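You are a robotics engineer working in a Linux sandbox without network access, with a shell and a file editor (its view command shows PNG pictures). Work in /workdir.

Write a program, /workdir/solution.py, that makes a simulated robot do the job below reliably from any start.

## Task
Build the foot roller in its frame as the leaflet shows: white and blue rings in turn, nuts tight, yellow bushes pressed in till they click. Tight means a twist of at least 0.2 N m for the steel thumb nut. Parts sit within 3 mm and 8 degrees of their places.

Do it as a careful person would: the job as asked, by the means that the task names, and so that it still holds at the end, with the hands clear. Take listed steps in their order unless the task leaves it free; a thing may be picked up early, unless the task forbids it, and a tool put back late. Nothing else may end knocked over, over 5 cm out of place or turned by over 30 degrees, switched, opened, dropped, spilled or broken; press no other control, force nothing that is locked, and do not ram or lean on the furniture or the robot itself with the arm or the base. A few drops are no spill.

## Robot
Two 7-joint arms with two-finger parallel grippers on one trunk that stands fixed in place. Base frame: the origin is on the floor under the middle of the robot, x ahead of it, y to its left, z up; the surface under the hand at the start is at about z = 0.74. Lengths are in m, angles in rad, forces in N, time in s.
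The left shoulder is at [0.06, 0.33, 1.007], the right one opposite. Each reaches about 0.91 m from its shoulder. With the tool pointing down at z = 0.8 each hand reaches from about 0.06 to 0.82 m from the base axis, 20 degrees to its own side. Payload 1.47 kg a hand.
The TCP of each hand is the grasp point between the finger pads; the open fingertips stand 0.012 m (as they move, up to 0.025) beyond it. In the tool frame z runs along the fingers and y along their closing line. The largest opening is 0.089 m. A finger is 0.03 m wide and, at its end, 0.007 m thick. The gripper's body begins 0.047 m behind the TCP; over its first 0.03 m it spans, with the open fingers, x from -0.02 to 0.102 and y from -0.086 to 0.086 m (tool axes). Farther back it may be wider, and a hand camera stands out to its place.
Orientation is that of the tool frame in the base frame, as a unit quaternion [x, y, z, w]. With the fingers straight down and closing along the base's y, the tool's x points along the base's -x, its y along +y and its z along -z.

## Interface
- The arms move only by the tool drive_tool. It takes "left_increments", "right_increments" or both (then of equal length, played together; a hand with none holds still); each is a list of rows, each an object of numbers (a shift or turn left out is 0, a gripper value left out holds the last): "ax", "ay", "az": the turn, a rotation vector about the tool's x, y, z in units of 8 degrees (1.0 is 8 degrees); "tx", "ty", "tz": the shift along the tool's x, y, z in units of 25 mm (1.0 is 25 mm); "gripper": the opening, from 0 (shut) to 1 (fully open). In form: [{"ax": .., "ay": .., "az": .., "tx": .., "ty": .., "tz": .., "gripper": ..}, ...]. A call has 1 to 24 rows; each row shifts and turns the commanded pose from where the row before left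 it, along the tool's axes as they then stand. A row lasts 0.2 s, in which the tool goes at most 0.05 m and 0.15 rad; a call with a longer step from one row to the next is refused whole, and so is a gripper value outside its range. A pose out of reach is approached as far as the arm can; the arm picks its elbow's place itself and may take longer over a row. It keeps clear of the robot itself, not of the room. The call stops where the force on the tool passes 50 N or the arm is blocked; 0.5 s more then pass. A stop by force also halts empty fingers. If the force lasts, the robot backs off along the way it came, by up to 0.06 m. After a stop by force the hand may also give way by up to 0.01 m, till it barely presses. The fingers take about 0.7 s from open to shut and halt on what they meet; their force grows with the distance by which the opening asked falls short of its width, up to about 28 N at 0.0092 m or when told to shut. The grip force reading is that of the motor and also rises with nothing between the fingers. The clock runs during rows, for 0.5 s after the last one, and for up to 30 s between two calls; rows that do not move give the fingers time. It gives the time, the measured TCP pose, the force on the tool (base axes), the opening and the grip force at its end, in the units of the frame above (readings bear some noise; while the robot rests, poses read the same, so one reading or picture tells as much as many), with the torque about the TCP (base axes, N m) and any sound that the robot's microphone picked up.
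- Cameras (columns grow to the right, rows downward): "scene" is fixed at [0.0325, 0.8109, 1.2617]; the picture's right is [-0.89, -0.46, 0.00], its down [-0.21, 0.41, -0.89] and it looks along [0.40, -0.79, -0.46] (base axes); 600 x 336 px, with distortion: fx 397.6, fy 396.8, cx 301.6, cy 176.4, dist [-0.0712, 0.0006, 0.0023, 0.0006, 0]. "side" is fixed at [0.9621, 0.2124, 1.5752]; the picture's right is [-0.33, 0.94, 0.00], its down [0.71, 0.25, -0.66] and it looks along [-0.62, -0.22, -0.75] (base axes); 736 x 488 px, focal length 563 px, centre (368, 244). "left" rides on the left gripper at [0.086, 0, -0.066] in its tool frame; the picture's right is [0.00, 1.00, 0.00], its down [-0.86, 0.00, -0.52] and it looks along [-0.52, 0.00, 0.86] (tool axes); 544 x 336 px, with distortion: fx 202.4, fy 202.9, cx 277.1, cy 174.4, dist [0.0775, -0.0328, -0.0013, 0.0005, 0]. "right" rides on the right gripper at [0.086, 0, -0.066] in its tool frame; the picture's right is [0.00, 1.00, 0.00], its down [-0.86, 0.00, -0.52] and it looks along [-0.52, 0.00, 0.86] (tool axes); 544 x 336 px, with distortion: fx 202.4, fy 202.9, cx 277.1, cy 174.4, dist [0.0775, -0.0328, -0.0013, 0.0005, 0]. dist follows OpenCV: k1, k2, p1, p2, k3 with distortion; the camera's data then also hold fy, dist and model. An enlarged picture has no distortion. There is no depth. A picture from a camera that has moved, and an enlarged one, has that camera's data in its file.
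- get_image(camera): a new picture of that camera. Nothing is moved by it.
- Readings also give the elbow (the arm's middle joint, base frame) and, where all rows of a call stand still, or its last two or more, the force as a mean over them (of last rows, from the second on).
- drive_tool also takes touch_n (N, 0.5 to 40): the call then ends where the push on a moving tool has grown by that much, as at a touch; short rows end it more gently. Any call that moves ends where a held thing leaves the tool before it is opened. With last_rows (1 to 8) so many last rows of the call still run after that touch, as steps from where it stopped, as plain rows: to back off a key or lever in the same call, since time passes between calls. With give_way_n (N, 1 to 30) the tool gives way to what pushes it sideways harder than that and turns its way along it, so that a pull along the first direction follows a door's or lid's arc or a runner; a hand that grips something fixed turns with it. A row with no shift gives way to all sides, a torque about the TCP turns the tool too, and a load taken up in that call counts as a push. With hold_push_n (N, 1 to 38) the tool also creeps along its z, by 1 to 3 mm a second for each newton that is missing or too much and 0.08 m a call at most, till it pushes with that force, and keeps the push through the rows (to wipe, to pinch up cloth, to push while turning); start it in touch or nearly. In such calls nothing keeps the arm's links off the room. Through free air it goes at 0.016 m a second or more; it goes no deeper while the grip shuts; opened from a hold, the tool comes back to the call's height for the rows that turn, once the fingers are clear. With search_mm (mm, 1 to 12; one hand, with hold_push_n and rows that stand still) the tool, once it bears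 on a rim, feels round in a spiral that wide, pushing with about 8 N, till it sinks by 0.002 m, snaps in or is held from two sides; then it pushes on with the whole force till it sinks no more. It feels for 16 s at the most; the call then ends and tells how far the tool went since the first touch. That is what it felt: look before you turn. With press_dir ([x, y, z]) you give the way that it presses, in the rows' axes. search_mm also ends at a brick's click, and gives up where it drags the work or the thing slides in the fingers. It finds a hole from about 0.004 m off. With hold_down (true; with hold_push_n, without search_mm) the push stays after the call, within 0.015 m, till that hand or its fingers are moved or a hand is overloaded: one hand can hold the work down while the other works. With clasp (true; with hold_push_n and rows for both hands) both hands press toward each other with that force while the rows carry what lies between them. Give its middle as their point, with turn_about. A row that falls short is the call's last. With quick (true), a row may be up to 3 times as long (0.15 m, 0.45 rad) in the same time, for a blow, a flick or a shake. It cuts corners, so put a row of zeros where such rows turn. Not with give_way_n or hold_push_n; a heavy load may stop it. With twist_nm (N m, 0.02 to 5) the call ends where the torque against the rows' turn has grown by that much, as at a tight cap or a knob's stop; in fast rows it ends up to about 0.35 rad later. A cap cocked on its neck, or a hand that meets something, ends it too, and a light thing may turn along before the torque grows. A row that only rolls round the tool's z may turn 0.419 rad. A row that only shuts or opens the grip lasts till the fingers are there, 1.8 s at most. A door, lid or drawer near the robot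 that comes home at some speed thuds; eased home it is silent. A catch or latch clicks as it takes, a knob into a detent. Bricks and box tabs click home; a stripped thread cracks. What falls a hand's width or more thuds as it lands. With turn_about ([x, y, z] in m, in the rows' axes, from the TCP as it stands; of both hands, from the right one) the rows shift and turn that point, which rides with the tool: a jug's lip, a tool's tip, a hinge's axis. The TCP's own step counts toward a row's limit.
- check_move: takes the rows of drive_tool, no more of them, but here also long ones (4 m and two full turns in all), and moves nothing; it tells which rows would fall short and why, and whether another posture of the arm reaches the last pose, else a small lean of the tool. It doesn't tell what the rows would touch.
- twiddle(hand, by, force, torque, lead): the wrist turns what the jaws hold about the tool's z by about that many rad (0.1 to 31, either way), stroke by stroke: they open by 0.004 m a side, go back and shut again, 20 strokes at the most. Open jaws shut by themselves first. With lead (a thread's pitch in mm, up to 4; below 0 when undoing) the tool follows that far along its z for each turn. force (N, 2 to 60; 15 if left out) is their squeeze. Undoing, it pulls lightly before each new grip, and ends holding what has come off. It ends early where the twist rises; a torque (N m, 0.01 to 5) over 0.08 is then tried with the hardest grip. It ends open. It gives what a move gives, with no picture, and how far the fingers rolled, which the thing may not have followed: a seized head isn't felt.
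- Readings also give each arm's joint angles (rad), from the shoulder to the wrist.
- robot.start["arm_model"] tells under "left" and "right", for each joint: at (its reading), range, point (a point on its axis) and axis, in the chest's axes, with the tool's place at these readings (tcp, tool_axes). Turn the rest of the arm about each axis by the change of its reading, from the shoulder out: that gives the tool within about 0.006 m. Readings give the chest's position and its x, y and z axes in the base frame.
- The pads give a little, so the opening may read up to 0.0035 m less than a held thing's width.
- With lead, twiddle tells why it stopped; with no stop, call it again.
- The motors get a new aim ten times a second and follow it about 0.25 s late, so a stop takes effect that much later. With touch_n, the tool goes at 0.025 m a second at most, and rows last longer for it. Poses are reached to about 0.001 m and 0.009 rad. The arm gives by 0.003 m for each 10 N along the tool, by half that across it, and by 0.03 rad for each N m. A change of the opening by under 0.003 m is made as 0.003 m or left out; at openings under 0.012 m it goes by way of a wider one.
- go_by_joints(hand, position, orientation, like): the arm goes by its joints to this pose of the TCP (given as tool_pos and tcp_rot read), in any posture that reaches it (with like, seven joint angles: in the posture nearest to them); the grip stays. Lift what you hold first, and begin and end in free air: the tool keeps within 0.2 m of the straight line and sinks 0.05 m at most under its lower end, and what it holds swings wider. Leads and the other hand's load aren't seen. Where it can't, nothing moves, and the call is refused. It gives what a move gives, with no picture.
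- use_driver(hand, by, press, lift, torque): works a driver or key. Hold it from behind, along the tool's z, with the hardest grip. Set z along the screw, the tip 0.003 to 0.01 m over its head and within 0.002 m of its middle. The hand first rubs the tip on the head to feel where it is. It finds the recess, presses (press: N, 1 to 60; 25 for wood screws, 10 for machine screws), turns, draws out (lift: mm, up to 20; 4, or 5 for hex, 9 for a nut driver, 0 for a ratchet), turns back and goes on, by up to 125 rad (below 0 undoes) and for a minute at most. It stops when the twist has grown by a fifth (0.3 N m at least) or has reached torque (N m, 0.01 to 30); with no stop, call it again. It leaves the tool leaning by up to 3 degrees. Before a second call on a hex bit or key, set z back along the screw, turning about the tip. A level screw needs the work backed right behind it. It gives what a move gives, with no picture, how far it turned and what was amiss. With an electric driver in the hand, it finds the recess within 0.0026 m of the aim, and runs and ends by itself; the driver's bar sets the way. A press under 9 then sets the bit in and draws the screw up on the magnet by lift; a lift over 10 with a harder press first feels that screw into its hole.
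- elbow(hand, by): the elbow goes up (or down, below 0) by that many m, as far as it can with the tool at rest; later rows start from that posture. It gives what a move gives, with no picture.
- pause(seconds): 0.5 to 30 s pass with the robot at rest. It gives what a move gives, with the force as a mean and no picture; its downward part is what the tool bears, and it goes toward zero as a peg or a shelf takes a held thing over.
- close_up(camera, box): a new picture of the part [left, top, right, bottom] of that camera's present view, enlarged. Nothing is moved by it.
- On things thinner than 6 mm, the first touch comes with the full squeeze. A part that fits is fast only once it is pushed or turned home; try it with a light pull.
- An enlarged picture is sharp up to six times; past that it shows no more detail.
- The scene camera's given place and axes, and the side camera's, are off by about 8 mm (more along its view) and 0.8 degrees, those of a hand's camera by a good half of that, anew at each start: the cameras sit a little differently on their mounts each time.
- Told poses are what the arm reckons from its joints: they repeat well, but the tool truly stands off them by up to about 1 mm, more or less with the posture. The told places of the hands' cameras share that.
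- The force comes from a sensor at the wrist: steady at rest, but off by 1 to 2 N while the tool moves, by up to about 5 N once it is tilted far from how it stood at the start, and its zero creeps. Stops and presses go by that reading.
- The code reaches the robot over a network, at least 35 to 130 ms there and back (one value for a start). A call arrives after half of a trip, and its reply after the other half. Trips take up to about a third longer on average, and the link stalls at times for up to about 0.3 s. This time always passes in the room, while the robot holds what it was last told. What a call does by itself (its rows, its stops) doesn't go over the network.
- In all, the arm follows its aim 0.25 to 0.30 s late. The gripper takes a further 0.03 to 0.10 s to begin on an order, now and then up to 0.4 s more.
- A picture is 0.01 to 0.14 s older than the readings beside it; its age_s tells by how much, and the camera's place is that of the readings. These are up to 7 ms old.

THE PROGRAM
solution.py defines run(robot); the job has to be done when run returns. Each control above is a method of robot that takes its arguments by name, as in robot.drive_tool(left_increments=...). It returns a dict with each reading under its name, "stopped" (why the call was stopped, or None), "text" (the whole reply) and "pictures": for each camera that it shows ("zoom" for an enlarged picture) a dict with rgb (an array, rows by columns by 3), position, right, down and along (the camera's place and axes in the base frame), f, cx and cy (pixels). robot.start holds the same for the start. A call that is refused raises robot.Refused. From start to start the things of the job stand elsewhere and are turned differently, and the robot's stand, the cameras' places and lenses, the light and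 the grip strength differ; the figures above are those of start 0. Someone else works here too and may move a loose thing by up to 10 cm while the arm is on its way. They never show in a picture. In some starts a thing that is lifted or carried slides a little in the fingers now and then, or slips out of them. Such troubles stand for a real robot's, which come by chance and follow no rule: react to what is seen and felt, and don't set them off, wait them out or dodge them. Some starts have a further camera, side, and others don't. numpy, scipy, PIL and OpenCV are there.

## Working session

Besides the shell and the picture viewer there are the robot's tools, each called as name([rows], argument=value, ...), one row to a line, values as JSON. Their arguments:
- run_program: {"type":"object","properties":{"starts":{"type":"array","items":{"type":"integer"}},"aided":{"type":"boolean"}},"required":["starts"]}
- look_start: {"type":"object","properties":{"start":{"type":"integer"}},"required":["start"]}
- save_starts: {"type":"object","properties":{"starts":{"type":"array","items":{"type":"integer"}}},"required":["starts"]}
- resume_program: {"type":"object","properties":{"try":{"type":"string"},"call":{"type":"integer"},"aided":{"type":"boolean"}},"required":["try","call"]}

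Start 0 reads:
time: 0.0
left_tool_pos: [0.4451, 0.1272, 1.0233]
left_tcp_rot: [-0.001, 1.0, 0.0, 0.0]
left_ft_force: [0.0, 0.0, 0.0]
left_moment: [0.0, 0.0, 0.0]
left_finger_gap: 0.0888
left_gripper_force: 0.0
left_joint angles: [0.906, -0.157, -0.393, 2.035, -0.063, 1.251, -2.604]
left_elbow: [0.0768, 0.3411, 1.3039]
right_tool_pos: [0.3989, -0.2341, 1.0557]
right_tcp_rot: [-0.001, 1.0, 0.0, 0.001]
right_ft_force: [0.0, 0.0, 0.0]
right_moment: [0.0, 0.0, 0.0]
right_finger_gap: 0.0888
right_gripper_force: 0.0
right_joint angles: [1.328, -0.675, -0.768, 2.18, -0.452, 1.492, -2.423]
right_elbow: [0.059, -0.488, 1.259]
chest position: [-0.0, 0.0001, 1.0069]
chest axes: [[1.0, 0.0004, 0.0], [-0.0004, 1.0, 0.0], [0.0, 0.0, 1.0]]
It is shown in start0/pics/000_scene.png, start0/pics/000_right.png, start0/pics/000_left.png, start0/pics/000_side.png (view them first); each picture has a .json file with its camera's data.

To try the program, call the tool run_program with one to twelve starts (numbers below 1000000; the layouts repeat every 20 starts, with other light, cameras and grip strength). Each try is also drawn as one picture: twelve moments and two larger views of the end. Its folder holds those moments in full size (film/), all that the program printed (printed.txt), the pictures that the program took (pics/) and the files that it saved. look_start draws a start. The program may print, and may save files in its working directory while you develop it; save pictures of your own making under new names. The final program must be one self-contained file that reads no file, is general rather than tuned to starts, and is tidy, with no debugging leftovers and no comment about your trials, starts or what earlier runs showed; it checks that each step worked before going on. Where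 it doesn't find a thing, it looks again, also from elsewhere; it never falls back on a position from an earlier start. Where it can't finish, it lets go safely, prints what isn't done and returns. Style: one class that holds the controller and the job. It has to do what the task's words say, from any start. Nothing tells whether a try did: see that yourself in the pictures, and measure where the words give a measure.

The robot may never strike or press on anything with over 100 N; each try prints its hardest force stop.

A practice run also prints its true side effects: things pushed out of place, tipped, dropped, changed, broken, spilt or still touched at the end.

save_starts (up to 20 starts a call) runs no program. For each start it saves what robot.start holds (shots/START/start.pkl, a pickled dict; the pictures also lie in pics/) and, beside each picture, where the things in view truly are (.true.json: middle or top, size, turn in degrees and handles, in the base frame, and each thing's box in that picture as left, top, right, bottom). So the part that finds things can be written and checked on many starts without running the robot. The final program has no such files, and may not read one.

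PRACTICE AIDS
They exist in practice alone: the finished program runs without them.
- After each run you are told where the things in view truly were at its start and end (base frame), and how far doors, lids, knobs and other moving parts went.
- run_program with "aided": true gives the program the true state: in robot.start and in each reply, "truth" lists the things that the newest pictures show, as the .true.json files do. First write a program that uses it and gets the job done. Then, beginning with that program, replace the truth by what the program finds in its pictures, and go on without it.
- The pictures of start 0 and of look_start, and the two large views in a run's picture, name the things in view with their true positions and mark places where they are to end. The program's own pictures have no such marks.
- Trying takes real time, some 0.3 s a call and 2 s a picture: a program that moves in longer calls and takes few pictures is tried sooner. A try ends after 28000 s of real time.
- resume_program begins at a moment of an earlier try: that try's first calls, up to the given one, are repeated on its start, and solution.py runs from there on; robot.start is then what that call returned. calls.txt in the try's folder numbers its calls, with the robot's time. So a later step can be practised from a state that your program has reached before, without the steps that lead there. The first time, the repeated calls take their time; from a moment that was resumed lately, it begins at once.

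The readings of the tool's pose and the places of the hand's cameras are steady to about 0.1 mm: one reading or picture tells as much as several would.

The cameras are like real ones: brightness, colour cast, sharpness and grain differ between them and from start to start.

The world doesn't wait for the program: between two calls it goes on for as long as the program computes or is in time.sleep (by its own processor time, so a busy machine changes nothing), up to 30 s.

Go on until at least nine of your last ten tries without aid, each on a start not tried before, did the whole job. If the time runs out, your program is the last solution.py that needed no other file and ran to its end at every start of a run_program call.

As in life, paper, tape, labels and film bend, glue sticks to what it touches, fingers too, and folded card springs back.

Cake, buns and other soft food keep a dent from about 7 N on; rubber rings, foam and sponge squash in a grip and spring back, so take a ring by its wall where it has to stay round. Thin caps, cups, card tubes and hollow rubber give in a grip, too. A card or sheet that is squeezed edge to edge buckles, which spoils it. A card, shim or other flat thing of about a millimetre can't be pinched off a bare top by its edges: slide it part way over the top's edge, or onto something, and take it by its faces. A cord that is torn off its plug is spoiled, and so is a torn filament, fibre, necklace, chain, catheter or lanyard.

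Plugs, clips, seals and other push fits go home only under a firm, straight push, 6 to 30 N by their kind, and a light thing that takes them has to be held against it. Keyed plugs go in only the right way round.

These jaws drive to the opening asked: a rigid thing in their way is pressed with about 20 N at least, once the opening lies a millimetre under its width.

```bash
cd /workdir; ls -laR . | head -50; nproc; free -g; python3 -c "import cv2, scipy, numpy; print(cv2.__version__, scipy.__version__, numpy.__version__)"; for f in start0/pics/*.json; do echo $f; cat $f; echo; done
```

```text
.:
total 16
drwxr-xr-x  4 agent agent 4096 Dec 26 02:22 .
drwxr-xr-x 22 root  root  4096 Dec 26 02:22 ..
drwxr-xr-x  2 agent agent 4096 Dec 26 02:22 pics
drwxr-xr-x  3 agent agent 4096 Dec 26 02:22 start0

./pics:
total 8
drwxr-xr-x 2 agent agent 4096 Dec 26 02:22 .
drwxr-xr-x 4 agent agent 4096 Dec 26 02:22 ..

./start0:
total 12
drwxr-xr-x 3 agent agent 4096 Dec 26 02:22 .
drwxr-xr-x 4 agent agent 4096 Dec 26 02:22 ..
drwxr-xr-x 2 agent agent 4096 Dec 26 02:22 pics

./start0/pics:
total 1412
drwxr-xr-x 2 agent agent   4096 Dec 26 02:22 .
drwxr-xr-x 3 agent agent   4096 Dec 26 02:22 ..
-rw-r--r-- 1 agent agent    270 Jan  1  1970 000_left.json
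-rw-r--r-- 1 agent agent 312818 Jan  1  1970 000_left.png
-rw-r--r-- 1 agent agent    276 Jan  1  1970 000_right.json
-rw-r--r-- 1 agent agent 247390 Jan  1  1970 000_right.png
-rw-r--r-- 1 agent agent    277 Jan  1  1970 000_scene.json
-rw-r--r-- 1 agent agent 312888 Jan  1  1970 000_scene.png
-rw-r--r-- 1 agent agent    197 Jan  1  1970 000_side.json
-rw-r--r-- 1 agent agent 537829 Jan  1  1970 000_side.png
2
               total        used        free      shared  buff/cache   available
Mem:               3           0           3           0           0           3
Swap:              0           0           0
4.12.0 1.16.1 2.3.5
start0/pics/000_left.json
{"position": [0.3582, 0.1267, 1.0881], "right": [-0.0022, 1.0, -0.0], "down": [0.8566, 0.0019, 0.516], "along": [0.516, 0.0011, -0.8566], "f": 202.4, "cx": 277.1, "cy": 174.4, "fy": 202.9, "dist": [0.0775, -0.0328, -0.0013, 0.0005, 0], "model": "radial", "age_s": 0.094}
start0/pics/000_right.json
{"position": [0.3128, -0.2338, 1.1224], "right": [-0.0026, 1.0, -0.0002], "down": [0.8558, 0.0024, 0.5173], "along": [0.5173, 0.0012, -0.8558], "f": 202.4, "cx": 277.1, "cy": 174.4, "fy": 202.9, "dist": [0.0775, -0.0328, -0.0013, 0.0005, 0], "model": "radial", "age_s": 0.089}
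start0/pics/000_scene.json
{"position": [0.0325, 0.8109, 1.2617], "right": [-0.8903, -0.4554, 0.0], "down": [-0.2091, 0.4088, -0.8884], "along": [0.4045, -0.7909, -0.4592], "f": 397.6, "cx": 301.6, "cy": 176.4, "fy": 396.8, "dist": [-0.0712, 0.0006, 0.0023, 0.0006, 0], "model": "radial", "age_s": 0.081}
start0/pics/000_side.json
{"position": [0.9621, 0.2124, 1.5752], "right": [-0.3343, 0.9424, 0.0], "down": [0.7054, 0.2503, -0.6631], "along": [-0.625, -0.2217, -0.7485], "f": 562.8, "cx": 368.0, "cy": 244.0, "age_s": 0.077}
```

View /workdir/start0/pics/000_scene.png

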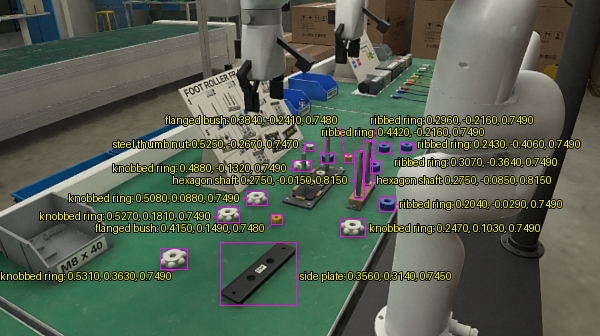

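View /workdir/start0/pics/000_side.png

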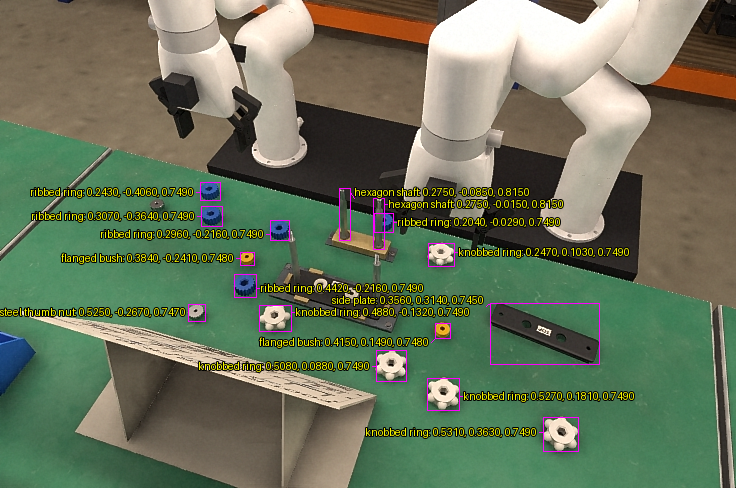

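View /workdir/start0/pics/000_left.png

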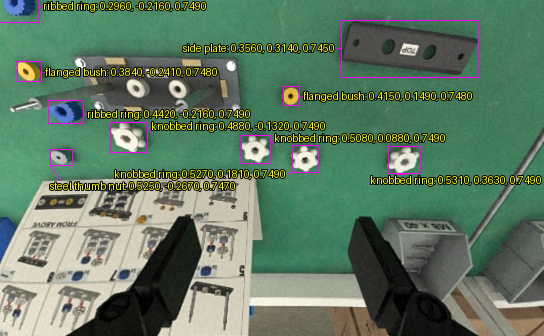

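View /workdir/start0/pics/000_right.png

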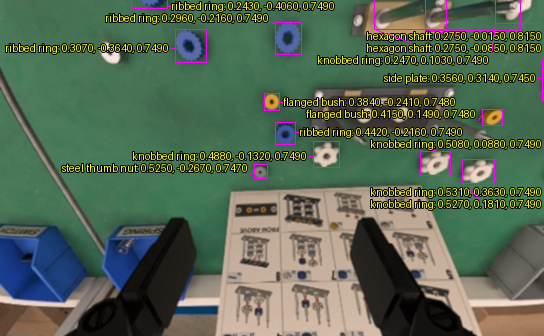

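save_starts(starts=[0,1,2,3,4,5,6,7,8,9,10,11,12,13,14,15,16,17,18,19])

```text
shots/0: start.pkl, pics/000_scene.true.json, pics/000_right.true.json, pics/000_left.true.json, pics/000_side.true.json
shots/1: start.pkl, pics/000_scene.true.json, pics/000_right.true.json, pics/000_left.true.json, pics/000_side.true.json
shots/2: start.pkl, pics/000_scene.true.json, pics/000_right.true.json, pics/000_left.true.json, pics/000_side.true.json
shots/3: start.pkl, pics/000_scene.true.json, pics/000_right.true.json, pics/000_left.true.json, pics/000_side.true.json
shots/4: start.pkl, pics/000_scene.true.json, pics/000_right.true.json, pics/000_left.true.json, pics/000_side.true.json
shots/5: start.pkl, pics/000_scene.true.json, pics/000_right.true.json, pics/000_left.true.json, pics/000_side.true.json
shots/6: start.pkl, pics/000_scene.true.json, pics/000_right.true.json, pics/000_left.true.json, pics/000_side.true.json
shots/7: start.pkl, pics/000_scene.true.json, pics/000_right.true.json, pics/000_left.true.json, pics/000_side.true.json
shots/8: start.pkl, pics/000_scene.true.json, pics/000_right.true.json, pics/000_left.true.json, pics/000_side.true.json
shots/9: start.pkl, pics/000_scene.true.json, pics/000_right.true.json, pics/000_left.true.json, pics/000_side.true.json
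shots/10: start.pkl, pics/000_scene.true.json, pics/000_right.true.json, pics/000_left.true.json, pics/000_side.true.json
shots/11: start.pkl, pics/000_scene.true.json, pics/000_right.true.json, pics/000_left.true.json, pics/000_side.true.json
shots/12: start.pkl, pics/000_scene.true.json, pics/000_right.true.json, pics/000_left.true.json, pics/000_side.true.json
shots/13: start.pkl, pics/000_scene.true.json, pics/000_right.true.json, pics/000_left.true.json, pics/000_side.true.json
shots/14: start.pkl, pics/000_scene.true.json, pics/000_right.true.json, pics/000_left.true.json, pics/000_side.true.json
shots/15: start.pkl, pics/000_scene.true.json, pics/000_right.true.json, pics/000_left.true.json, pics/000_side.true.json
shots/16: start.pkl, pics/000_scene.true.json, pics/000_right.true.json, pics/000_left.true.json, pics/000_side.true.json
shots/17: start.pkl, pics/000_scene.true.json, pics/000_right.true.json, pics/000_left.true.json, pics/000_side.true.json
shots/18: start.pkl, pics/000_scene.true.json, pics/000_right.true.json, pics/000_left.true.json, pics/000_side.true.json
shots/19: start.pkl, pics/000_scene.true.json, pics/000_right.true.json, pics/000_left.true.json, pics/000_side.true.json
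```

```bash
cd /workdir; ls -R shots/0; for f in shots/0/pics/*.true.json; do echo $f; cat $f; echo; done; python3 -c "
import pickle
d=pickle.load(open('shots/0/start.pkl','rb'))
for k,v in d.items():
    if k=='pictures':
        for c,p in v.items(): print(c,{kk:(vv if kk!='rgb' else vv.shape) for kk,vv in p.items()})
    else: print(k,':',v)
"
```

```text
shots/0:
pics
start.pkl

shots/0/pics:
000_left.json
000_left.png
000_left.true.json
000_right.json
000_right.png
000_right.true.json
000_scene.json
000_scene.png
000_scene.true.json
000_side.json
000_side.png
000_side.true.json
shots/0/pics/000_left.true.json
{"time_s": 0.0, "things": [{"name": "hexagon shaft", "centre": [0.275, -0.015, 0.815], "size": [0.022, 0.022, 0.136], "yaw": -90.0, "tilt": 0, "foot_top_z": [0.746, 0.883]}, {"name": "knobbed ring", "centre": [0.488, -0.132, 0.749], "size": [0.054, 0.049, 0.018], "yaw": -122.0, "tilt": 0, "foot_top_z": [0.74, 0.758], "box": [110, 122, 147, 152]}, {"name": "ribbed ring", "centre": [0.243, -0.406, 0.749], "size": [0.037, 0.037, 0.018], "yaw": -174.0, "tilt": 0, "foot_top_z": [0.74, 0.758]}, {"name": "knobbed ring", "centre": [0.508, 0.088, 0.749], "size": [0.054, 0.049, 0.018], "yaw": 133.0, "tilt": 0, "foot_top_z": [0.74, 0.758], "box": [241, 135, 270, 163]}, {"name": "ribbed ring", "centre": [0.204, -0.029, 0.749], "size": [0.037, 0.037, 0.018], "yaw": -101.0, "tilt": 0, "foot_top_z": [0.74, 0.758]}, {"name": "knobbed ring", "centre": [0.531, 0.363, 0.749], "size": [0.054, 0.049, 0.018], "yaw": 121.0, "tilt": 0, "foot_top_z": [0.74, 0.758], "box": [388, 146, 420, 173]}, {"name": "hexagon shaft", "centre": [0.275, -0.085, 0.815], "size": [0.022, 0.022, 0.136], "yaw": -90.0, "tilt": 0, "foot_top_z": [0.746, 0.883]}, {"name": "ribbed ring", "centre": [0.307, -0.364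, 0.749], "size": [0.037, 0.037, 0.018], "yaw": 50.0, "tilt": 0, "foot_top_z": [0.74, 0.758]}, {"name": "knobbed ring", "centre": [0.247, 0.103, 0.749], "size": [0.054, 0.049, 0.018], "yaw": 70.0, "tilt": 0, "foot_top_z": [0.74, 0.758]}, {"name": "ribbed ring", "centre": [0.442, -0.216, 0.749], "size": [0.037, 0.037, 0.018], "yaw": -68.0, "tilt": 0, "foot_top_z": [0.74, 0.758], "box": [48, 100, 83, 123]}, {"name": "knobbed ring", "centre": [0.527, 0.181, 0.749], "size": [0.054, 0.049, 0.018], "yaw": 70.0, "tilt": 0, "foot_top_z": [0.74, 0.758], "box": [292, 145, 318, 172]}, {"name": "ribbed ring", "centre": [0.296, -0.216, 0.749], "size": [0.037, 0.037, 0.018], "yaw": -44.0, "tilt": 0, "foot_top_z": [0.74, 0.758], "box": [-3, -17, 39, 22]}, {"name": "side plate", "centre": [0.356, 0.314, 0.745], "size": [0.18, 0.046, 0.011], "yaw": -97.0, "tilt": 0, "foot_top_z": [0.74, 0.751], "box": [341, 20, 478, 77]}, {"name": "flanged bush", "centre": [0.415, 0.149, 0.748], "size": [0.025, 0.025, 0.016], "yaw": 54.0, "tilt": 0, "foot_top_z": [0.74, 0.756], "box": [283, 86, 299, 105]}, {"name": "steel thumb nut", "centre": [0.525, -0.267, 0.747], "size": [0.028, 0.028, 0.015], "yaw": -94.0, "tilt": 0, "foot_top_z": [0.74, 0.755], "box": [50, 149, 72, 165]}, {"name": "flanged bush", "centre": [0.384, -0.241, 0.748], "size": [0.025, 0.025, 0.016], "yaw": -35.0, "tilt": 0, "foot_top_z": [0.74, 0.756], "box": [17, 61, 41, 81]}]}
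shots/0/pics/000_right.true.json
{"time_s": 0.0, "things": [{"name": "hexagon shaft", "centre": [0.275, -0.015, 0.815], "size": [0.022, 0.022, 0.136], "yaw": -90.0, "tilt": 0, "foot_top_z": [0.746, 0.883], "box": [425, -3, 520, 30]}, {"name": "knobbed ring", "centre": [0.488, -0.132, 0.749], "size": [0.054, 0.049, 0.018], "yaw": -122.0, "tilt": 0, "foot_top_z": [0.74, 0.758], "box": [313, 141, 339, 167]}, {"name": "ribbed ring", "centre": [0.243, -0.406, 0.749], "size": [0.037, 0.037, 0.018], "yaw": -174.0, "tilt": 0, "foot_top_z": [0.74, 0.758], "box": [131, -23, 167, 8]}, {"name": "knobbed ring", "centre": [0.508, 0.088, 0.749], "size": [0.054, 0.049, 0.018], "yaw": 133.0, "tilt": 0, "foot_top_z": [0.74, 0.758], "box": [420, 151, 450, 175]}, {"name": "ribbed ring", "centre": [0.204, -0.029, 0.749], "size": [0.037, 0.037, 0.018], "yaw": -101.0, "tilt": 0, "foot_top_z": [0.74, 0.758]}, {"name": "knobbed ring", "centre": [0.531, 0.363, 0.749], "size": [0.054, 0.049, 0.018], "yaw": 121.0, "tilt": 0, "foot_top_z": [0.74, 0.758], "box": [547, 161, 576, 184]}, {"name": "hexagon shaft", "centre": [0.275, -0.085, 0.815], "size": [0.022, 0.022, 0.136], "yaw": -90.0, "tilt": 0, "foot_top_z": [0.746, 0.883], "box": [374, -4, 446, 29]}, {"name": "ribbed ring", "centre": [0.307, -0.364, 0.749], "size": [0.037, 0.037, 0.018], "yaw": 50.0, "tilt": 0, "foot_top_z": [0.74, 0.758], "box": [175, 29, 206, 62]}, {"name": "knobbed ring", "centre": [0.247, 0.103, 0.749], "size": [0.054, 0.049, 0.018], "yaw": 70.0, "tilt": 0, "foot_top_z": [0.74, 0.758], "box": [495, -20, 539, 23]}, {"name": "ribbed ring", "centre": [0.442, -0.216, 0.749], "size": [0.037, 0.037, 0.018], "yaw": -68.0, "tilt": 0, "foot_top_z": [0.74, 0.758], "box": [275, 122, 295, 144]}, {"name": "knobbed ring", "centre": [0.527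, 0.181, 0.749], "size": [0.054, 0.049, 0.018], "yaw": 70.0, "tilt": 0, "foot_top_z": [0.74, 0.758], "box": [462, 159, 494, 183]}, {"name": "ribbed ring", "centre": [0.296, -0.216, 0.749], "size": [0.037, 0.037, 0.018], "yaw": -44.0, "tilt": 0, "foot_top_z": [0.74, 0.758], "box": [275, 22, 301, 54]}, {"name": "side plate", "centre": [0.356, 0.314, 0.745], "size": [0.18, 0.046, 0.011], "yaw": -97.0, "tilt": 0, "foot_top_z": [0.74, 0.751], "box": [542, 59, 583, 100]}, {"name": "flanged bush", "centre": [0.415, 0.149, 0.748], "size": [0.025, 0.025, 0.016], "yaw": 54.0, "tilt": 0, "foot_top_z": [0.74, 0.756], "box": [482, 109, 502, 125]}, {"name": "steel thumb nut", "centre": [0.525, -0.267, 0.747], "size": [0.028, 0.028, 0.015], "yaw": -94.0, "tilt": 0, "foot_top_z": [0.74, 0.755], "box": [254, 164, 267, 178]}, {"name": "flanged bush", "centre": [0.384, -0.241, 0.748], "size": [0.025, 0.025, 0.016], "yaw": -35.0, "tilt": 0, "foot_top_z": [0.74, 0.756], "box": [264, 93, 279, 110]}]}
shots/0/pics/000_scene.true.json
{"time_s": 0.0, "things": [{"name": "hexagon shaft", "centre": [0.275, -0.015, 0.815], "size": [0.022, 0.022, 0.136], "yaw": -90.0, "tilt": 0, "foot_top_z": [0.746, 0.883], "box": [354, 151, 364, 198]}, {"name": "knobbed ring", "centre": [0.488, -0.132, 0.749], "size": [0.054, 0.049, 0.018], "yaw": -122.0, "tilt": 0, "foot_top_z": [0.74, 0.758], "box": [293, 160, 311, 171]}, {"name": "ribbed ring", "centre": [0.243, -0.406, 0.749], "size": [0.037, 0.037, 0.018], "yaw": -174.0, "tilt": 0, "foot_top_z": [0.74, 0.758], "box": [400, 142, 413, 152]}, {"name": "knobbed ring", "centre": [0.508, 0.088, 0.749], "size": [0.054, 0.049, 0.018], "yaw": 133.0, "tilt": 0, "foot_top_z": [0.74, 0.758], "box": [246, 191, 267, 205]}, {"name": "ribbed ring", "centre": [0.204, -0.029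, 0.749], "size": [0.037, 0.037, 0.018], "yaw": -101.0, "tilt": 0, "foot_top_z": [0.74, 0.758], "box": [379, 197, 395, 211]}, {"name": "knobbed ring", "centre": [0.531, 0.363, 0.749], "size": [0.054, 0.049, 0.018], "yaw": 121.0, "tilt": 0, "foot_top_z": [0.74, 0.758], "box": [160, 248, 187, 269]}, {"name": "hexagon shaft", "centre": [0.275, -0.085, 0.815], "size": [0.022, 0.022, 0.136], "yaw": -90.0, "tilt": 0, "foot_top_z": [0.746, 0.883], "box": [363, 140, 372, 186]}, {"name": "ribbed ring", "centre": [0.307, -0.364, 0.749], "size": [0.037, 0.037, 0.018], "yaw": 50.0, "tilt": 0, "foot_top_z": [0.74, 0.758], "box": [378, 143, 390, 153]}, {"name": "knobbed ring", "centre": [0.247, 0.103, 0.749], "size": [0.054, 0.049, 0.018], "yaw": 70.0, "tilt": 0, "foot_top_z": [0.74, 0.758], "box": [340, 219, 365, 236]}, {"name": "ribbed ring", "centre": [0.442, -0.216, 0.749], "size": [0.037, 0.037, 0.018], "yaw": -68.0, "tilt": 0, "foot_top_z": [0.74, 0.758], "box": [321, 153, 334, 163]}, {"name": "knobbed ring", "centre": [0.527, 0.181, 0.749], "size": [0.054, 0.049, 0.018], "yaw": 70.0, "tilt": 0, "foot_top_z": [0.74, 0.758], "box": [217, 207, 239, 222]}, {"name": "ribbed ring", "centre": [0.296, -0.216, 0.749], "size": [0.037, 0.037, 0.018], "yaw": -44.0, "tilt": 0, "foot_top_z": [0.74, 0.758], "box": [370, 161, 380, 173]}, {"name": "side plate", "centre": [0.356, 0.314, 0.745], "size": [0.18, 0.046, 0.011], "yaw": -97.0, "tilt": 0, "foot_top_z": [0.74, 0.751], "box": [220, 242, 296, 305]}, {"name": "flanged bush", "centre": [0.415, 0.149, 0.748], "size": [0.025, 0.025, 0.016], "yaw": 54.0, "tilt": 0, "foot_top_z": [0.74, 0.756], "box": [271, 214, 282, 224]}, {"name": "steel thumb nut", "centre": [0.525, -0.267, 0.747], "size": [0.028, 0.028, 0.015], "yaw": -94.0, "tilt": 0, "foot_top_z":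 [0.74, 0.755], "box": [305, 143, 314, 150]}, {"name": "flanged bush", "centre": [0.384, -0.241, 0.748], "size": [0.025, 0.025, 0.016], "yaw": -35.0, "tilt": 0, "foot_top_z": [0.74, 0.756], "box": [344, 154, 352, 162]}]}
shots/0/pics/000_side.true.json
{"time_s": 0.0, "things": [{"name": "hexagon shaft", "centre": [0.275, -0.015, 0.815], "size": [0.022, 0.022, 0.136], "yaw": -90.0, "tilt": 0, "foot_top_z": [0.746, 0.883], "box": [373, 198, 384, 249]}, {"name": "knobbed ring", "centre": [0.488, -0.132, 0.749], "size": [0.054, 0.049, 0.018], "yaw": -122.0, "tilt": 0, "foot_top_z": [0.74, 0.758], "box": [259, 305, 291, 331]}, {"name": "ribbed ring", "centre": [0.243, -0.406, 0.749], "size": [0.037, 0.037, 0.018], "yaw": -174.0, "tilt": 0, "foot_top_z": [0.74, 0.758], "box": [200, 182, 220, 200]}, {"name": "knobbed ring", "centre": [0.508, 0.088, 0.749], "size": [0.054, 0.049, 0.018], "yaw": 133.0, "tilt": 0, "foot_top_z": [0.74, 0.758], "box": [376, 350, 406, 381]}, {"name": "ribbed ring", "centre": [0.204, -0.029, 0.749], "size": [0.037, 0.037, 0.018], "yaw": -101.0, "tilt": 0, "foot_top_z": [0.74, 0.758], "box": [374, 213, 393, 232]}, {"name": "knobbed ring", "centre": [0.531, 0.363, 0.749], "size": [0.054, 0.049, 0.018], "yaw": 121.0, "tilt": 0, "foot_top_z": [0.74, 0.758], "box": [543, 417, 578, 451]}, {"name": "hexagon shaft", "centre": [0.275, -0.085, 0.815], "size": [0.022, 0.022, 0.136], "yaw": -90.0, "tilt": 0, "foot_top_z": [0.746, 0.883], "box": [339, 188, 350, 240]}, {"name": "ribbed ring", "centre": [0.307, -0.364, 0.749], "size": [0.037, 0.037, 0.018], "yaw": 50.0, "tilt": 0, "foot_top_z": [0.74, 0.758], "box": [201, 206, 222, 226]}, {"name": "knobbed ring", "centre": [0.247, 0.103, 0.749], "size": [0.054, 0.049, 0.018], "yaw": 70.0, "tilt": 0, "foot_top_z": [0.74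, 0.758], "box": [428, 243, 454, 266]}, {"name": "ribbed ring", "centre": [0.442, -0.216, 0.749], "size": [0.037, 0.037, 0.018], "yaw": -68.0, "tilt": 0, "foot_top_z": [0.74, 0.758], "box": [234, 274, 256, 297]}, {"name": "knobbed ring", "centre": [0.527, 0.181, 0.749], "size": [0.054, 0.049, 0.018], "yaw": 70.0, "tilt": 0, "foot_top_z": [0.74, 0.758], "box": [427, 378, 459, 410]}, {"name": "ribbed ring", "centre": [0.296, -0.216, 0.749], "size": [0.037, 0.037, 0.018], "yaw": -44.0, "tilt": 0, "foot_top_z": [0.74, 0.758], "box": [270, 220, 289, 240]}, {"name": "side plate", "centre": [0.356, 0.314, 0.745], "size": [0.18, 0.046, 0.011], "yaw": -97.0, "tilt": 0, "foot_top_z": [0.74, 0.751], "box": [490, 303, 599, 364]}, {"name": "flanged bush", "centre": [0.415, 0.149, 0.748], "size": [0.025, 0.025, 0.016], "yaw": 54.0, "tilt": 0, "foot_top_z": [0.74, 0.756], "box": [435, 323, 450, 338]}, {"name": "steel thumb nut", "centre": [0.525, -0.267, 0.747], "size": [0.028, 0.028, 0.015], "yaw": -94.0, "tilt": 0, "foot_top_z": [0.74, 0.755], "box": [188, 304, 205, 321]}, {"name": "flanged bush", "centre": [0.384, -0.241, 0.748], "size": [0.025, 0.025, 0.016], "yaw": -35.0, "tilt": 0, "foot_top_z": [0.74, 0.756], "box": [240, 252, 254, 265]}]}
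stopped : None
text : time: 0.0
left_tool_pos: [0.4451, 0.1272, 1.0233]
left_tcp_rot: [-0.001, 1.0, 0.0, 0.0]
left_ft_force: [0.0, 0.0, 0.0]
left_moment: [0.0, 0.0, 0.0]
left_finger_gap: 0.0888
left_gripper_force: 0.0
left_joint angles: [0.906, -0.157, -0.393, 2.035, -0.063, 1.251, -2.604]
left_elbow: [0.0768, 0.3411, 1.3039]
right_tool_pos: [0.3989, -0.2341, 1.0557]
right_tcp_rot: [-0.001, 1.0, 0.0, 0.001]
right_ft_force: [0.0, 0.0, 0.0]
right_moment: [0.0, 0.0, 0.0]
right_finger_gap: 0.0888
right_gripper_force: 0.0
right_joint angles: [1.328, -0.675, -0.768, 2.18, -0.452, 1.492, -2.423]
right_elbow: [0.059, -0.488, 1.259]
chest position: [-0.0, 0.0001, 1.0069]
chest axes: [[1.0, 0.0004, 0.0], [-0.0004, 1.0, 0.0], [0.0, 0.0, 1.0]]
time : 0.0
left_tool_pos : [0.4451, 0.1272, 1.0233]
left_tcp_rot : [-0.001, 1.0, 0.0, 0.0]
left_ft_force : [0.0, 0.0, 0.0]
left_moment : [0.0, 0.0, 0.0]
left_finger_gap : 0.0888
left_gripper_force : 0.0
left_joint angles : [0.906, -0.157, -0.393, 2.035, -0.063, 1.251, -2.604]
left_elbow : [0.0768, 0.3411, 1.3039]
right_tool_pos : [0.3989, -0.2341, 1.0557]
right_tcp_rot : [-0.001, 1.0, 0.0, 0.001]
right_ft_force : [0.0, 0.0, 0.0]
right_moment : [0.0, 0.0, 0.0]
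right_finger_gap : 0.0888
right_gripper_force : 0.0
right_joint angles : [1.328, -0.675, -0.768, 2.18, -0.452, 1.492, -2.423]
right_elbow : [0.059, -0.488, 1.259]
chest position : [-0.0, 0.0001, 1.0069]
chest axes : [[1.0, 0.0004, 0.0], [-0.0004, 1.0, 0.0], [0.0, 0.0, 1.0]]
scene {'position': array([0.0325, 0.8109, 1.2617]), 'right': array([-0.8903, -0.4554,  0.    ]), 'down': array([-0.2091,  0.4088, -0.8884]), 'along': array([ 0.4045, -0.7909, -0.4592]), 'f': 397.6, 'cx': 301.6, 'cy': 176.4, 'fy': 396.8, 'dist': array([-0.0712,  0.0006,  0.0023,  0.0006,  0.    ]), 'model': 'radial', 'age_s': 0.081, 'rgb': (336, 600, 3)}
right {'position': array([ 0.3128, -0.2338,  1.1224]), 'right': array([-2.6e-03,  1.0e+00, -2.0e-04]), 'down': array([0.8558, 0.0024, 0.5173]), 'along': array([ 0.5173,  0.0012, -0.8558]), 'f': 202.4, 'cx': 277.1, 'cy': 174.4, 'fy': 202.9, 'dist': array([ 0.0775, -0.0328, -0.0013,  0.0005,  0.    ]), 'model': 'radial', 'age_s': 0.089, 'rgb': (336, 544, 3)}
left {'position': array([0.3582, 0.1267, 1.0881]), 'right': array([-0.0022,  1.    , -0.    ]), 'down': array([0.8566, 0.0019, 0.516 ]), 'along': array([ 0.516 ,  0.0011, -0.8566]), 'f': 202.4, 'cx': 277.1, 'cy': 174.4, 'fy': 202.9, 'dist': array([ 0.0775, -0.0328, -0.0013,  0.0005,  0.    ]), 'model': 'radial', 'age_s': 0.094, 'rgb': (336, 544, 3)}
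side {'position': array([0.9621, 0.2124, 1.5752]), 'right': array([-0.3343,  0.9424,  0.    ]), 'down': array([ 0.7054,  0.2503, -0.6631]), 'along': array([-0.625 , -0.2217, -0.7485]), 'f': 562.8, 'cx': 368.0, 'cy': 244.0, 'age_s': 0.077, 'rgb': (488, 736, 3)}
arm_model : {'left': {'at': [0.9053, -0.15656, -0.39183, 2.03505, -0.06283, 1.2521, -2.60351], 'range': [[-3.05433, 3.05433], [-2.02458, 2.05949], [-3.05433, 3.05433], [-0.05236, 3.15905], [-3.05433, 3.05433], [-1.65806, 3.10669], [-3.05433, 3.05433]], 'point': [[0.06, 0.33, 0.0], [0.06, 0.33, 0.0], [0.0318, 0.3659, 0.2894], [0.0771, 0.3406, 0.297], [0.3799, 0.1659, 0.2631], [0.3799, 0.1659, 0.2631], [0.4451, 0.127, 0.1661]], 'axis': [[0.0, 0.0, -1.0], [0.7866, 0.6175, 0.0], [0.0963, -0.1227, -0.9878], [0.494, 0.8674, -0.0596], [-0.8158, 0.4861, 0.3134], [0.5119, 0.859, 0.0], [0.0001, -0.0001, 1.0]], 'slides': [False, False, False, False, False, False, False], 'tcp': [0.4451, 0.127, 0.0163], 'tool_axes': [[-1.0, -0.0006, 0.0001], [-0.0006, 1.0, 0.0001], [-0.0001, 0.0001, -1.0]]}, 'right': {'at': [1.32872, -0.67527, -0.7676, 2.17939, -0.45152, 1.49278, -2.42199], 'range': [[-3.05433, 3.05433], [-2.02458, 2.05949], [-3.05433, 3.05433], [-0.05236, 3.15905], [-3.05433, 3.05433], [-1.65806, 3.10669], [-3.05433, 3.05433]], 'point': [[0.06, -0.33, 0.0], [0.06, -0.33, 0.0], [0.0161, -0.5078, 0.2287], [0.0586, -0.4879, 0.2523], [0.3415, -0.2844, 0.2954], [0.3415, -0.2844, 0.2954], [0.3987, -0.2343, 0.1985]], 'axis': [[0.0, 0.0, 1.0], [-0.9708, 0.2397, 0.0], [-0.1498, -0.6068, 0.7806], [-0.5687, 0.6987, 0.4341], [0.7493, 0.6577, -0.0772], [-0.6598, 0.7515, -0.0011], [0.0013, -0.0003, -1.0]], 'slides': [False, False, False, False, False, False, False], 'tcp': [0.3989, -0.2344, 0.0487], 'tool_axes': [[-1.0, -0.0009, -0.0013],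 [-0.0009, 1.0, -0.0003], [0.0013, -0.0003, -1.0]]}}
```

View /workdir/shots/0/pics/000_side.png

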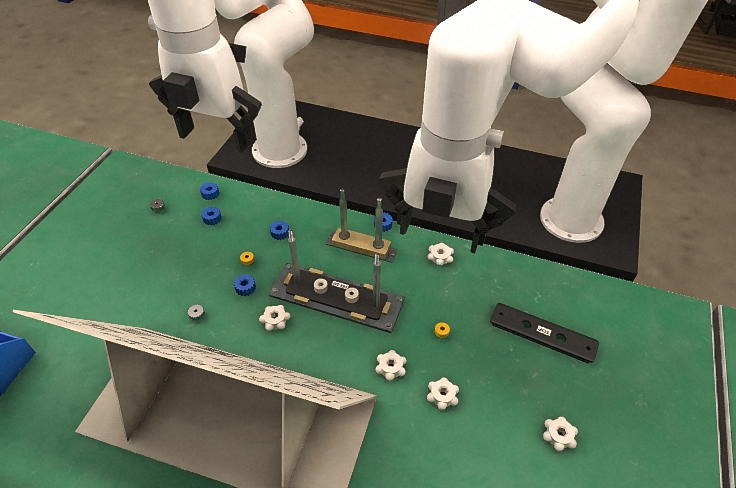

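```bash
cd /workdir; mkdir -p dev; cat > dev/mont.py <<'E'
import pickle, numpy as np, cv2, json, glob
ims=[]
for s in range(20):
    d=pickle.load(open(f'shots/{s}/start.pkl','rb'))
    print(s, list(d['pictures']), d['left_tool_pos'], d['right_tool_pos'], d['chest position'], d['chest axes'][0], d['pictures']['scene']['position'], d['pictures']['left']['f'])
    im=d['pictures']['side']['rgb'][:,:,::-1].copy()
    im=cv2.resize(im,(736,488))
    cv2.putText(im,str(s),(10,40),0,1.2,(0,255,255),2)
    ims.append(im)
for k in range(5):
    a=ims[4*k:4*k+4]
    cv2.imwrite(f'dev/m{k}.png',np.vstack([np.hstack(a[:2]),np.hstack(a[2:])]))
E
python3 dev/mont.py
python3 - <<'E'
import json,collections
for s in range(20):
    t=json.load(open(f'/workdir/shots/{s}/pics/000_side.true.json'))['things']
    print(s, dict(collections.Counter((x['name'],tuple(x['size'])) for x in t)))
E
```

```text
0 ['scene', 'right', 'left', 'side'] [0.4451, 0.1272, 1.0233] [0.3989, -0.2341, 1.0557] [-0.0, 0.0001, 1.0069] [1.0, 0.0004, 0.0] [0.0325 0.8109 1.2617] 202.4
1 ['scene', 'right', 'left', 'side'] [0.4378, 0.1502, 1.0498] [0.4153, -0.2043, 1.0513] [0.0001, 0.0, 1.007] [1.0, 0.0004, 0.0] [0.3518 0.8488 1.0663] 202.4
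2 ['scene', 'right', 'left', 'side'] [0.4329, 0.1648, 1.0482] [0.4204, -0.194, 1.0791] [-0.0001, 0.0001, 1.0072] [1.0, 0.0004, 0.0] [ 0.0724 -0.7839  1.1714] 202.4
3 ['scene', 'right', 'left', 'side'] [0.3473, 0.1805, 1.1068] [0.381, -0.0896, 1.1044] [-0.0, 0.0, 1.007] [1.0, 0.0004, 0.0] [ 0.0865 -0.6796  1.2474] 202.4
4 ['scene', 'right', 'left', 'side'] [0.4147, 0.2067, 1.0905] [0.4265, -0.1803, 1.0043] [-0.0, 0.0, 1.007] [1.0, 0.0004, 0.0] [ 0.1058 -0.8855  1.1859] 202.4
5 ['scene', 'right', 'left', 'side'] [0.4101, 0.29, 1.0569] [0.3749, -0.1131, 1.1007] [-0.0001, -0.0001, 1.007] [1.0, 0.0, 0.0] [0.1147 0.8744 1.2394] 202.4
6 ['scene', 'right', 'left', 'side'] [0.3884, 0.2513, 1.0736] [0.4486, -0.1146, 1.0303] [-0.0001, -0.0001, 1.007] [1.0, 0.0, 0.0] [0.0268 0.9003 1.0816] 202.4
7 ['scene', 'right', 'left', 'side'] [0.4447, 0.1278, 1.0458] [0.4151, -0.2051, 1.02] [0.0, -0.0, 1.0069] [1.0, 0.0004, 0.0] [0.0543 0.8909 1.0801] 202.4
8 ['scene', 'right', 'left', 'side'] [0.4186, 0.1975, 1.0474] [0.3802, -0.093, 1.0884] [0.0, 0.0001, 1.007] [1.0, 0.0, 0.0] [ 0.5831 -0.9216  1.0744] 202.4
9 ['scene', 'right', 'left', 'side'] [0.462, 0.0335, 1.0017] [0.4819, -0.4452, 1.0909] [0.0001, 0.0001, 1.007] [1.0, 0.0004, 0.0] [ 0.1164 -0.9517  1.2236] 202.4
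10 ['scene', 'right', 'left', 'side'] [0.3592, 0.2915, 1.0885] [0.4455, -0.1276, 1.0537] [-0.0001, 0.0, 1.0069] [1.0, 0.0, 0.0] [ 0.0098 -0.738   1.221 ] 202.4
11 ['scene', 'right', 'left', 'side'] [0.4545, 0.0852, 1.0449] [0.3952, -0.2413, 1.0531] [0.0, -0.0, 1.0071] [1.0, 0.0004, 0.0] [-0.0036  1.145   1.2186] 202.4
12 ['scene', 'right', 'left', 'side'] [0.3521, 0.1712, 1.0986] [0.4166, -0.2021, 1.067] [-0.0001, -0.0001, 1.0071] [1.0, 0.0004, 0.0] [0.1824 1.1472 1.2531] 202.4
13 ['scene', 'right', 'left', 'side'] [0.4123, 0.2108, 1.0828] [0.4246, -0.1844, 1.0554] [-0.0001, -0.0001, 1.0069] [1.0, 0.0004, 0.0] [-0.0051  0.6876  1.2362] 202.4
14 ['scene', 'right', 'left', 'side'] [0.3843, 0.0749, 1.0754] [0.3564, -0.2949, 1.0952] [0.0, -0.0001, 1.007] [1.0, 0.0004, 0.0] [ 0.2221 -0.9609  1.2739] 202.4
15 ['scene', 'right', 'left', 'side'] [0.4467, 0.4588, 1.0185] [0.4627, -0.0153, 1.0588] [-0.0001, -0.0001, 1.0071] [1.0, 0.0, 0.0] [ 0.2094 -0.8086  1.1455] 202.4
16 ['scene', 'right', 'left', 'side'] [0.4297, 0.1727, 1.0012] [0.3524, -0.1717, 1.1002] [-0.0001, 0.0, 1.0072] [1.0, 0.0, 0.0] [0.0477 0.8073 1.141 ] 202.4
17 ['scene', 'right', 'left', 'side'] [0.4227, 0.1885, 1.0081] [0.4282, -0.1744, 1.0128] [0.0001, -0.0, 1.0071] [1.0, 0.0004, 0.0] [-0.0128 -0.7576  1.244 ] 202.4
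18 ['scene', 'right', 'left', 'side'] [0.4054, 0.2232, 1.0894] [0.4378, -0.1501, 1.0025] [0.0001, 0.0, 1.0072] [1.0, 0.0004, 0.0] [ 0.2165 -0.8453  1.2283] 202.4
19 ['scene', 'right', 'left', 'side'] [0.4106, 0.2144, 1.0197] [0.4453, -0.1271, 1.062] [-0.0002, -0.0003, 1.0071] [1.0, 0.0, 0.0] [0.1924 0.749  1.3105] 202.4
0 {('hexagon shaft', (0.022, 0.022, 0.136)): 2, ('knobbed ring', (0.054, 0.049, 0.018)): 5, ('ribbed ring', (0.037, 0.037, 0.018)): 5, ('side plate', (0.18, 0.046, 0.011)): 1, ('flanged bush', (0.025, 0.025, 0.016)): 2, ('steel thumb nut', (0.028, 0.028, 0.015)): 1}
1 {('hexagon shaft', (0.022, 0.022, 0.136)): 2, ('knobbed ring', (0.054, 0.049, 0.018)): 5, ('ribbed ring', (0.037, 0.037, 0.018)): 5, ('side plate', (0.18, 0.046, 0.011)): 1, ('flanged bush', (0.025, 0.025, 0.016)): 2, ('steel thumb nut', (0.028, 0.028, 0.015)): 1}
2 {('hexagon shaft', (0.022, 0.022, 0.136)): 2, ('knobbed ring', (0.054, 0.049, 0.018)): 5, ('ribbed ring', (0.037, 0.037, 0.018)): 5, ('side plate', (0.18, 0.046, 0.011)): 1, ('flanged bush', (0.025, 0.025, 0.016)): 2, ('steel thumb nut', (0.028, 0.028, 0.015)): 1}
3 {('hexagon shaft', (0.022, 0.022, 0.136)): 2, ('knobbed ring', (0.054, 0.049, 0.018)): 5, ('ribbed ring', (0.037, 0.037, 0.018)): 5, ('side plate', (0.18, 0.046, 0.011)): 1, ('flanged bush', (0.025, 0.025, 0.016)): 2, ('steel thumb nut', (0.028, 0.028, 0.015)): 1}
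4 {('hexagon shaft', (0.022, 0.022, 0.136)): 2, ('knobbed ring', (0.054, 0.049, 0.018)): 5, ('ribbed ring', (0.037, 0.037, 0.018)): 5, ('side plate', (0.18, 0.046, 0.011)): 1, ('flanged bush', (0.025, 0.025, 0.016)): 2, ('steel thumb nut', (0.028, 0.028, 0.015)): 1}
5 {('hexagon shaft', (0.022, 0.022, 0.136)): 2, ('knobbed ring', (0.054, 0.049, 0.018)): 5, ('ribbed ring', (0.037, 0.037, 0.018)): 5, ('side plate', (0.18, 0.046, 0.011)): 1, ('flanged bush', (0.025, 0.025, 0.016)): 2, ('steel thumb nut', (0.028, 0.028, 0.015)): 1}
6 {('hexagon shaft', (0.022, 0.022, 0.136)): 2, ('knobbed ring', (0.054, 0.049, 0.018)): 5, ('ribbed ring', (0.037, 0.037, 0.018)): 5, ('side plate', (0.18, 0.046, 0.011)): 1, ('flanged bush', (0.025, 0.025, 0.016)): 2, ('steel thumb nut', (0.028, 0.028, 0.015)): 1}
7 {('hexagon shaft', (0.022, 0.022, 0.136)): 2, ('knobbed ring', (0.054, 0.049, 0.018)): 5, ('ribbed ring', (0.037, 0.037, 0.018)): 5, ('side plate', (0.18, 0.046, 0.011)): 1, ('flanged bush', (0.025, 0.025, 0.016)): 2, ('steel thumb nut', (0.028, 0.028, 0.015)): 1}
8 {('hexagon shaft', (0.022, 0.022, 0.136)): 2, ('knobbed ring', (0.054, 0.049, 0.018)): 5, ('ribbed ring', (0.037, 0.037, 0.018)): 5, ('side plate', (0.18, 0.046, 0.011)): 1, ('flanged bush', (0.025, 0.025, 0.016)): 2, ('steel thumb nut', (0.028, 0.028, 0.015)): 1}
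9 {('hexagon shaft', (0.022, 0.022, 0.136)): 2, ('knobbed ring', (0.054, 0.049, 0.018)): 5, ('ribbed ring', (0.037, 0.037, 0.018)): 5, ('side plate', (0.18, 0.046, 0.011)): 1, ('flanged bush', (0.025, 0.025, 0.016)): 2, ('steel thumb nut', (0.028, 0.028, 0.015)): 1}
10 {('hexagon shaft', (0.022, 0.022, 0.136)): 2, ('knobbed ring', (0.054, 0.049, 0.018)): 5, ('ribbed ring', (0.037, 0.037, 0.018)): 5, ('side plate', (0.18, 0.046, 0.011)): 1, ('flanged bush', (0.025, 0.025, 0.016)): 2, ('steel thumb nut', (0.028, 0.028, 0.015)): 1}
11 {('hexagon shaft', (0.022, 0.022, 0.136)): 2, ('knobbed ring', (0.054, 0.049, 0.018)): 5, ('ribbed ring', (0.037, 0.037, 0.018)): 5, ('side plate', (0.18, 0.046, 0.011)): 1, ('flanged bush', (0.025, 0.025, 0.016)): 2, ('steel thumb nut', (0.028, 0.028, 0.015)): 1}
12 {('hexagon shaft', (0.022, 0.022, 0.136)): 2, ('knobbed ring', (0.054, 0.049, 0.018)): 5, ('ribbed ring', (0.037, 0.037, 0.018)): 5, ('side plate', (0.18, 0.046, 0.011)): 1, ('flanged bush', (0.025, 0.025, 0.016)): 2, ('steel thumb nut', (0.028, 0.028, 0.015)): 1}
13 {('hexagon shaft', (0.022, 0.022, 0.136)): 2, ('knobbed ring', (0.054, 0.049, 0.018)): 5, ('ribbed ring', (0.037, 0.037, 0.018)): 5, ('side plate', (0.18, 0.046, 0.011)): 1, ('flanged bush', (0.025, 0.025, 0.016)): 2, ('steel thumb nut', (0.028, 0.028, 0.015)): 1}
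14 {('hexagon shaft', (0.022, 0.022, 0.136)): 2, ('knobbed ring', (0.054, 0.049, 0.018)): 5, ('ribbed ring', (0.037, 0.037, 0.018)): 5, ('side plate', (0.18, 0.046, 0.011)): 1, ('flanged bush', (0.025, 0.025, 0.016)): 2, ('steel thumb nut', (0.028, 0.028, 0.015)): 1}
15 {('hexagon shaft', (0.022, 0.022, 0.136)): 2, ('knobbed ring', (0.054, 0.049, 0.018)): 5, ('ribbed ring', (0.037, 0.037, 0.018)): 5, ('side plate', (0.18, 0.046, 0.011)): 1, ('flanged bush', (0.025, 0.025, 0.016)): 2, ('steel thumb nut', (0.028, 0.028, 0.015)): 1}
16 {('hexagon shaft', (0.022, 0.022, 0.136)): 2, ('knobbed ring', (0.054, 0.049, 0.018)): 5, ('ribbed ring', (0.037, 0.037, 0.018)): 5, ('side plate', (0.18, 0.046, 0.011)): 1, ('flanged bush', (0.025, 0.025, 0.016)): 2, ('steel thumb nut', (0.028, 0.028, 0.015)): 1}
17 {('hexagon shaft', (0.022, 0.022, 0.136)): 2, ('knobbed ring', (0.054, 0.049, 0.018)): 5, ('ribbed ring', (0.037, 0.037, 0.018)): 5, ('side plate', (0.18, 0.046, 0.011)): 1, ('flanged bush', (0.025, 0.025, 0.016)): 2, ('steel thumb nut', (0.028, 0.028, 0.015)): 1}
18 {('hexagon shaft', (0.022, 0.022, 0.136)): 2, ('knobbed ring', (0.054, 0.049, 0.018)): 5, ('ribbed ring', (0.037, 0.037, 0.018)): 5, ('side plate', (0.18, 0.046, 0.011)): 1, ('flanged bush', (0.025, 0.025, 0.016)): 2, ('steel thumb nut', (0.028, 0.028, 0.015)): 1}
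19 {('hexagon shaft', (0.022, 0.022, 0.136)): 2, ('knobbed ring', (0.054, 0.049, 0.018)): 5, ('ribbed ring', (0.037, 0.037, 0.018)): 5, ('side plate', (0.18, 0.046, 0.011)): 1, ('flanged bush', (0.025, 0.025, 0.016)): 2, ('steel thumb nut', (0.028, 0.028, 0.015)): 1}
```

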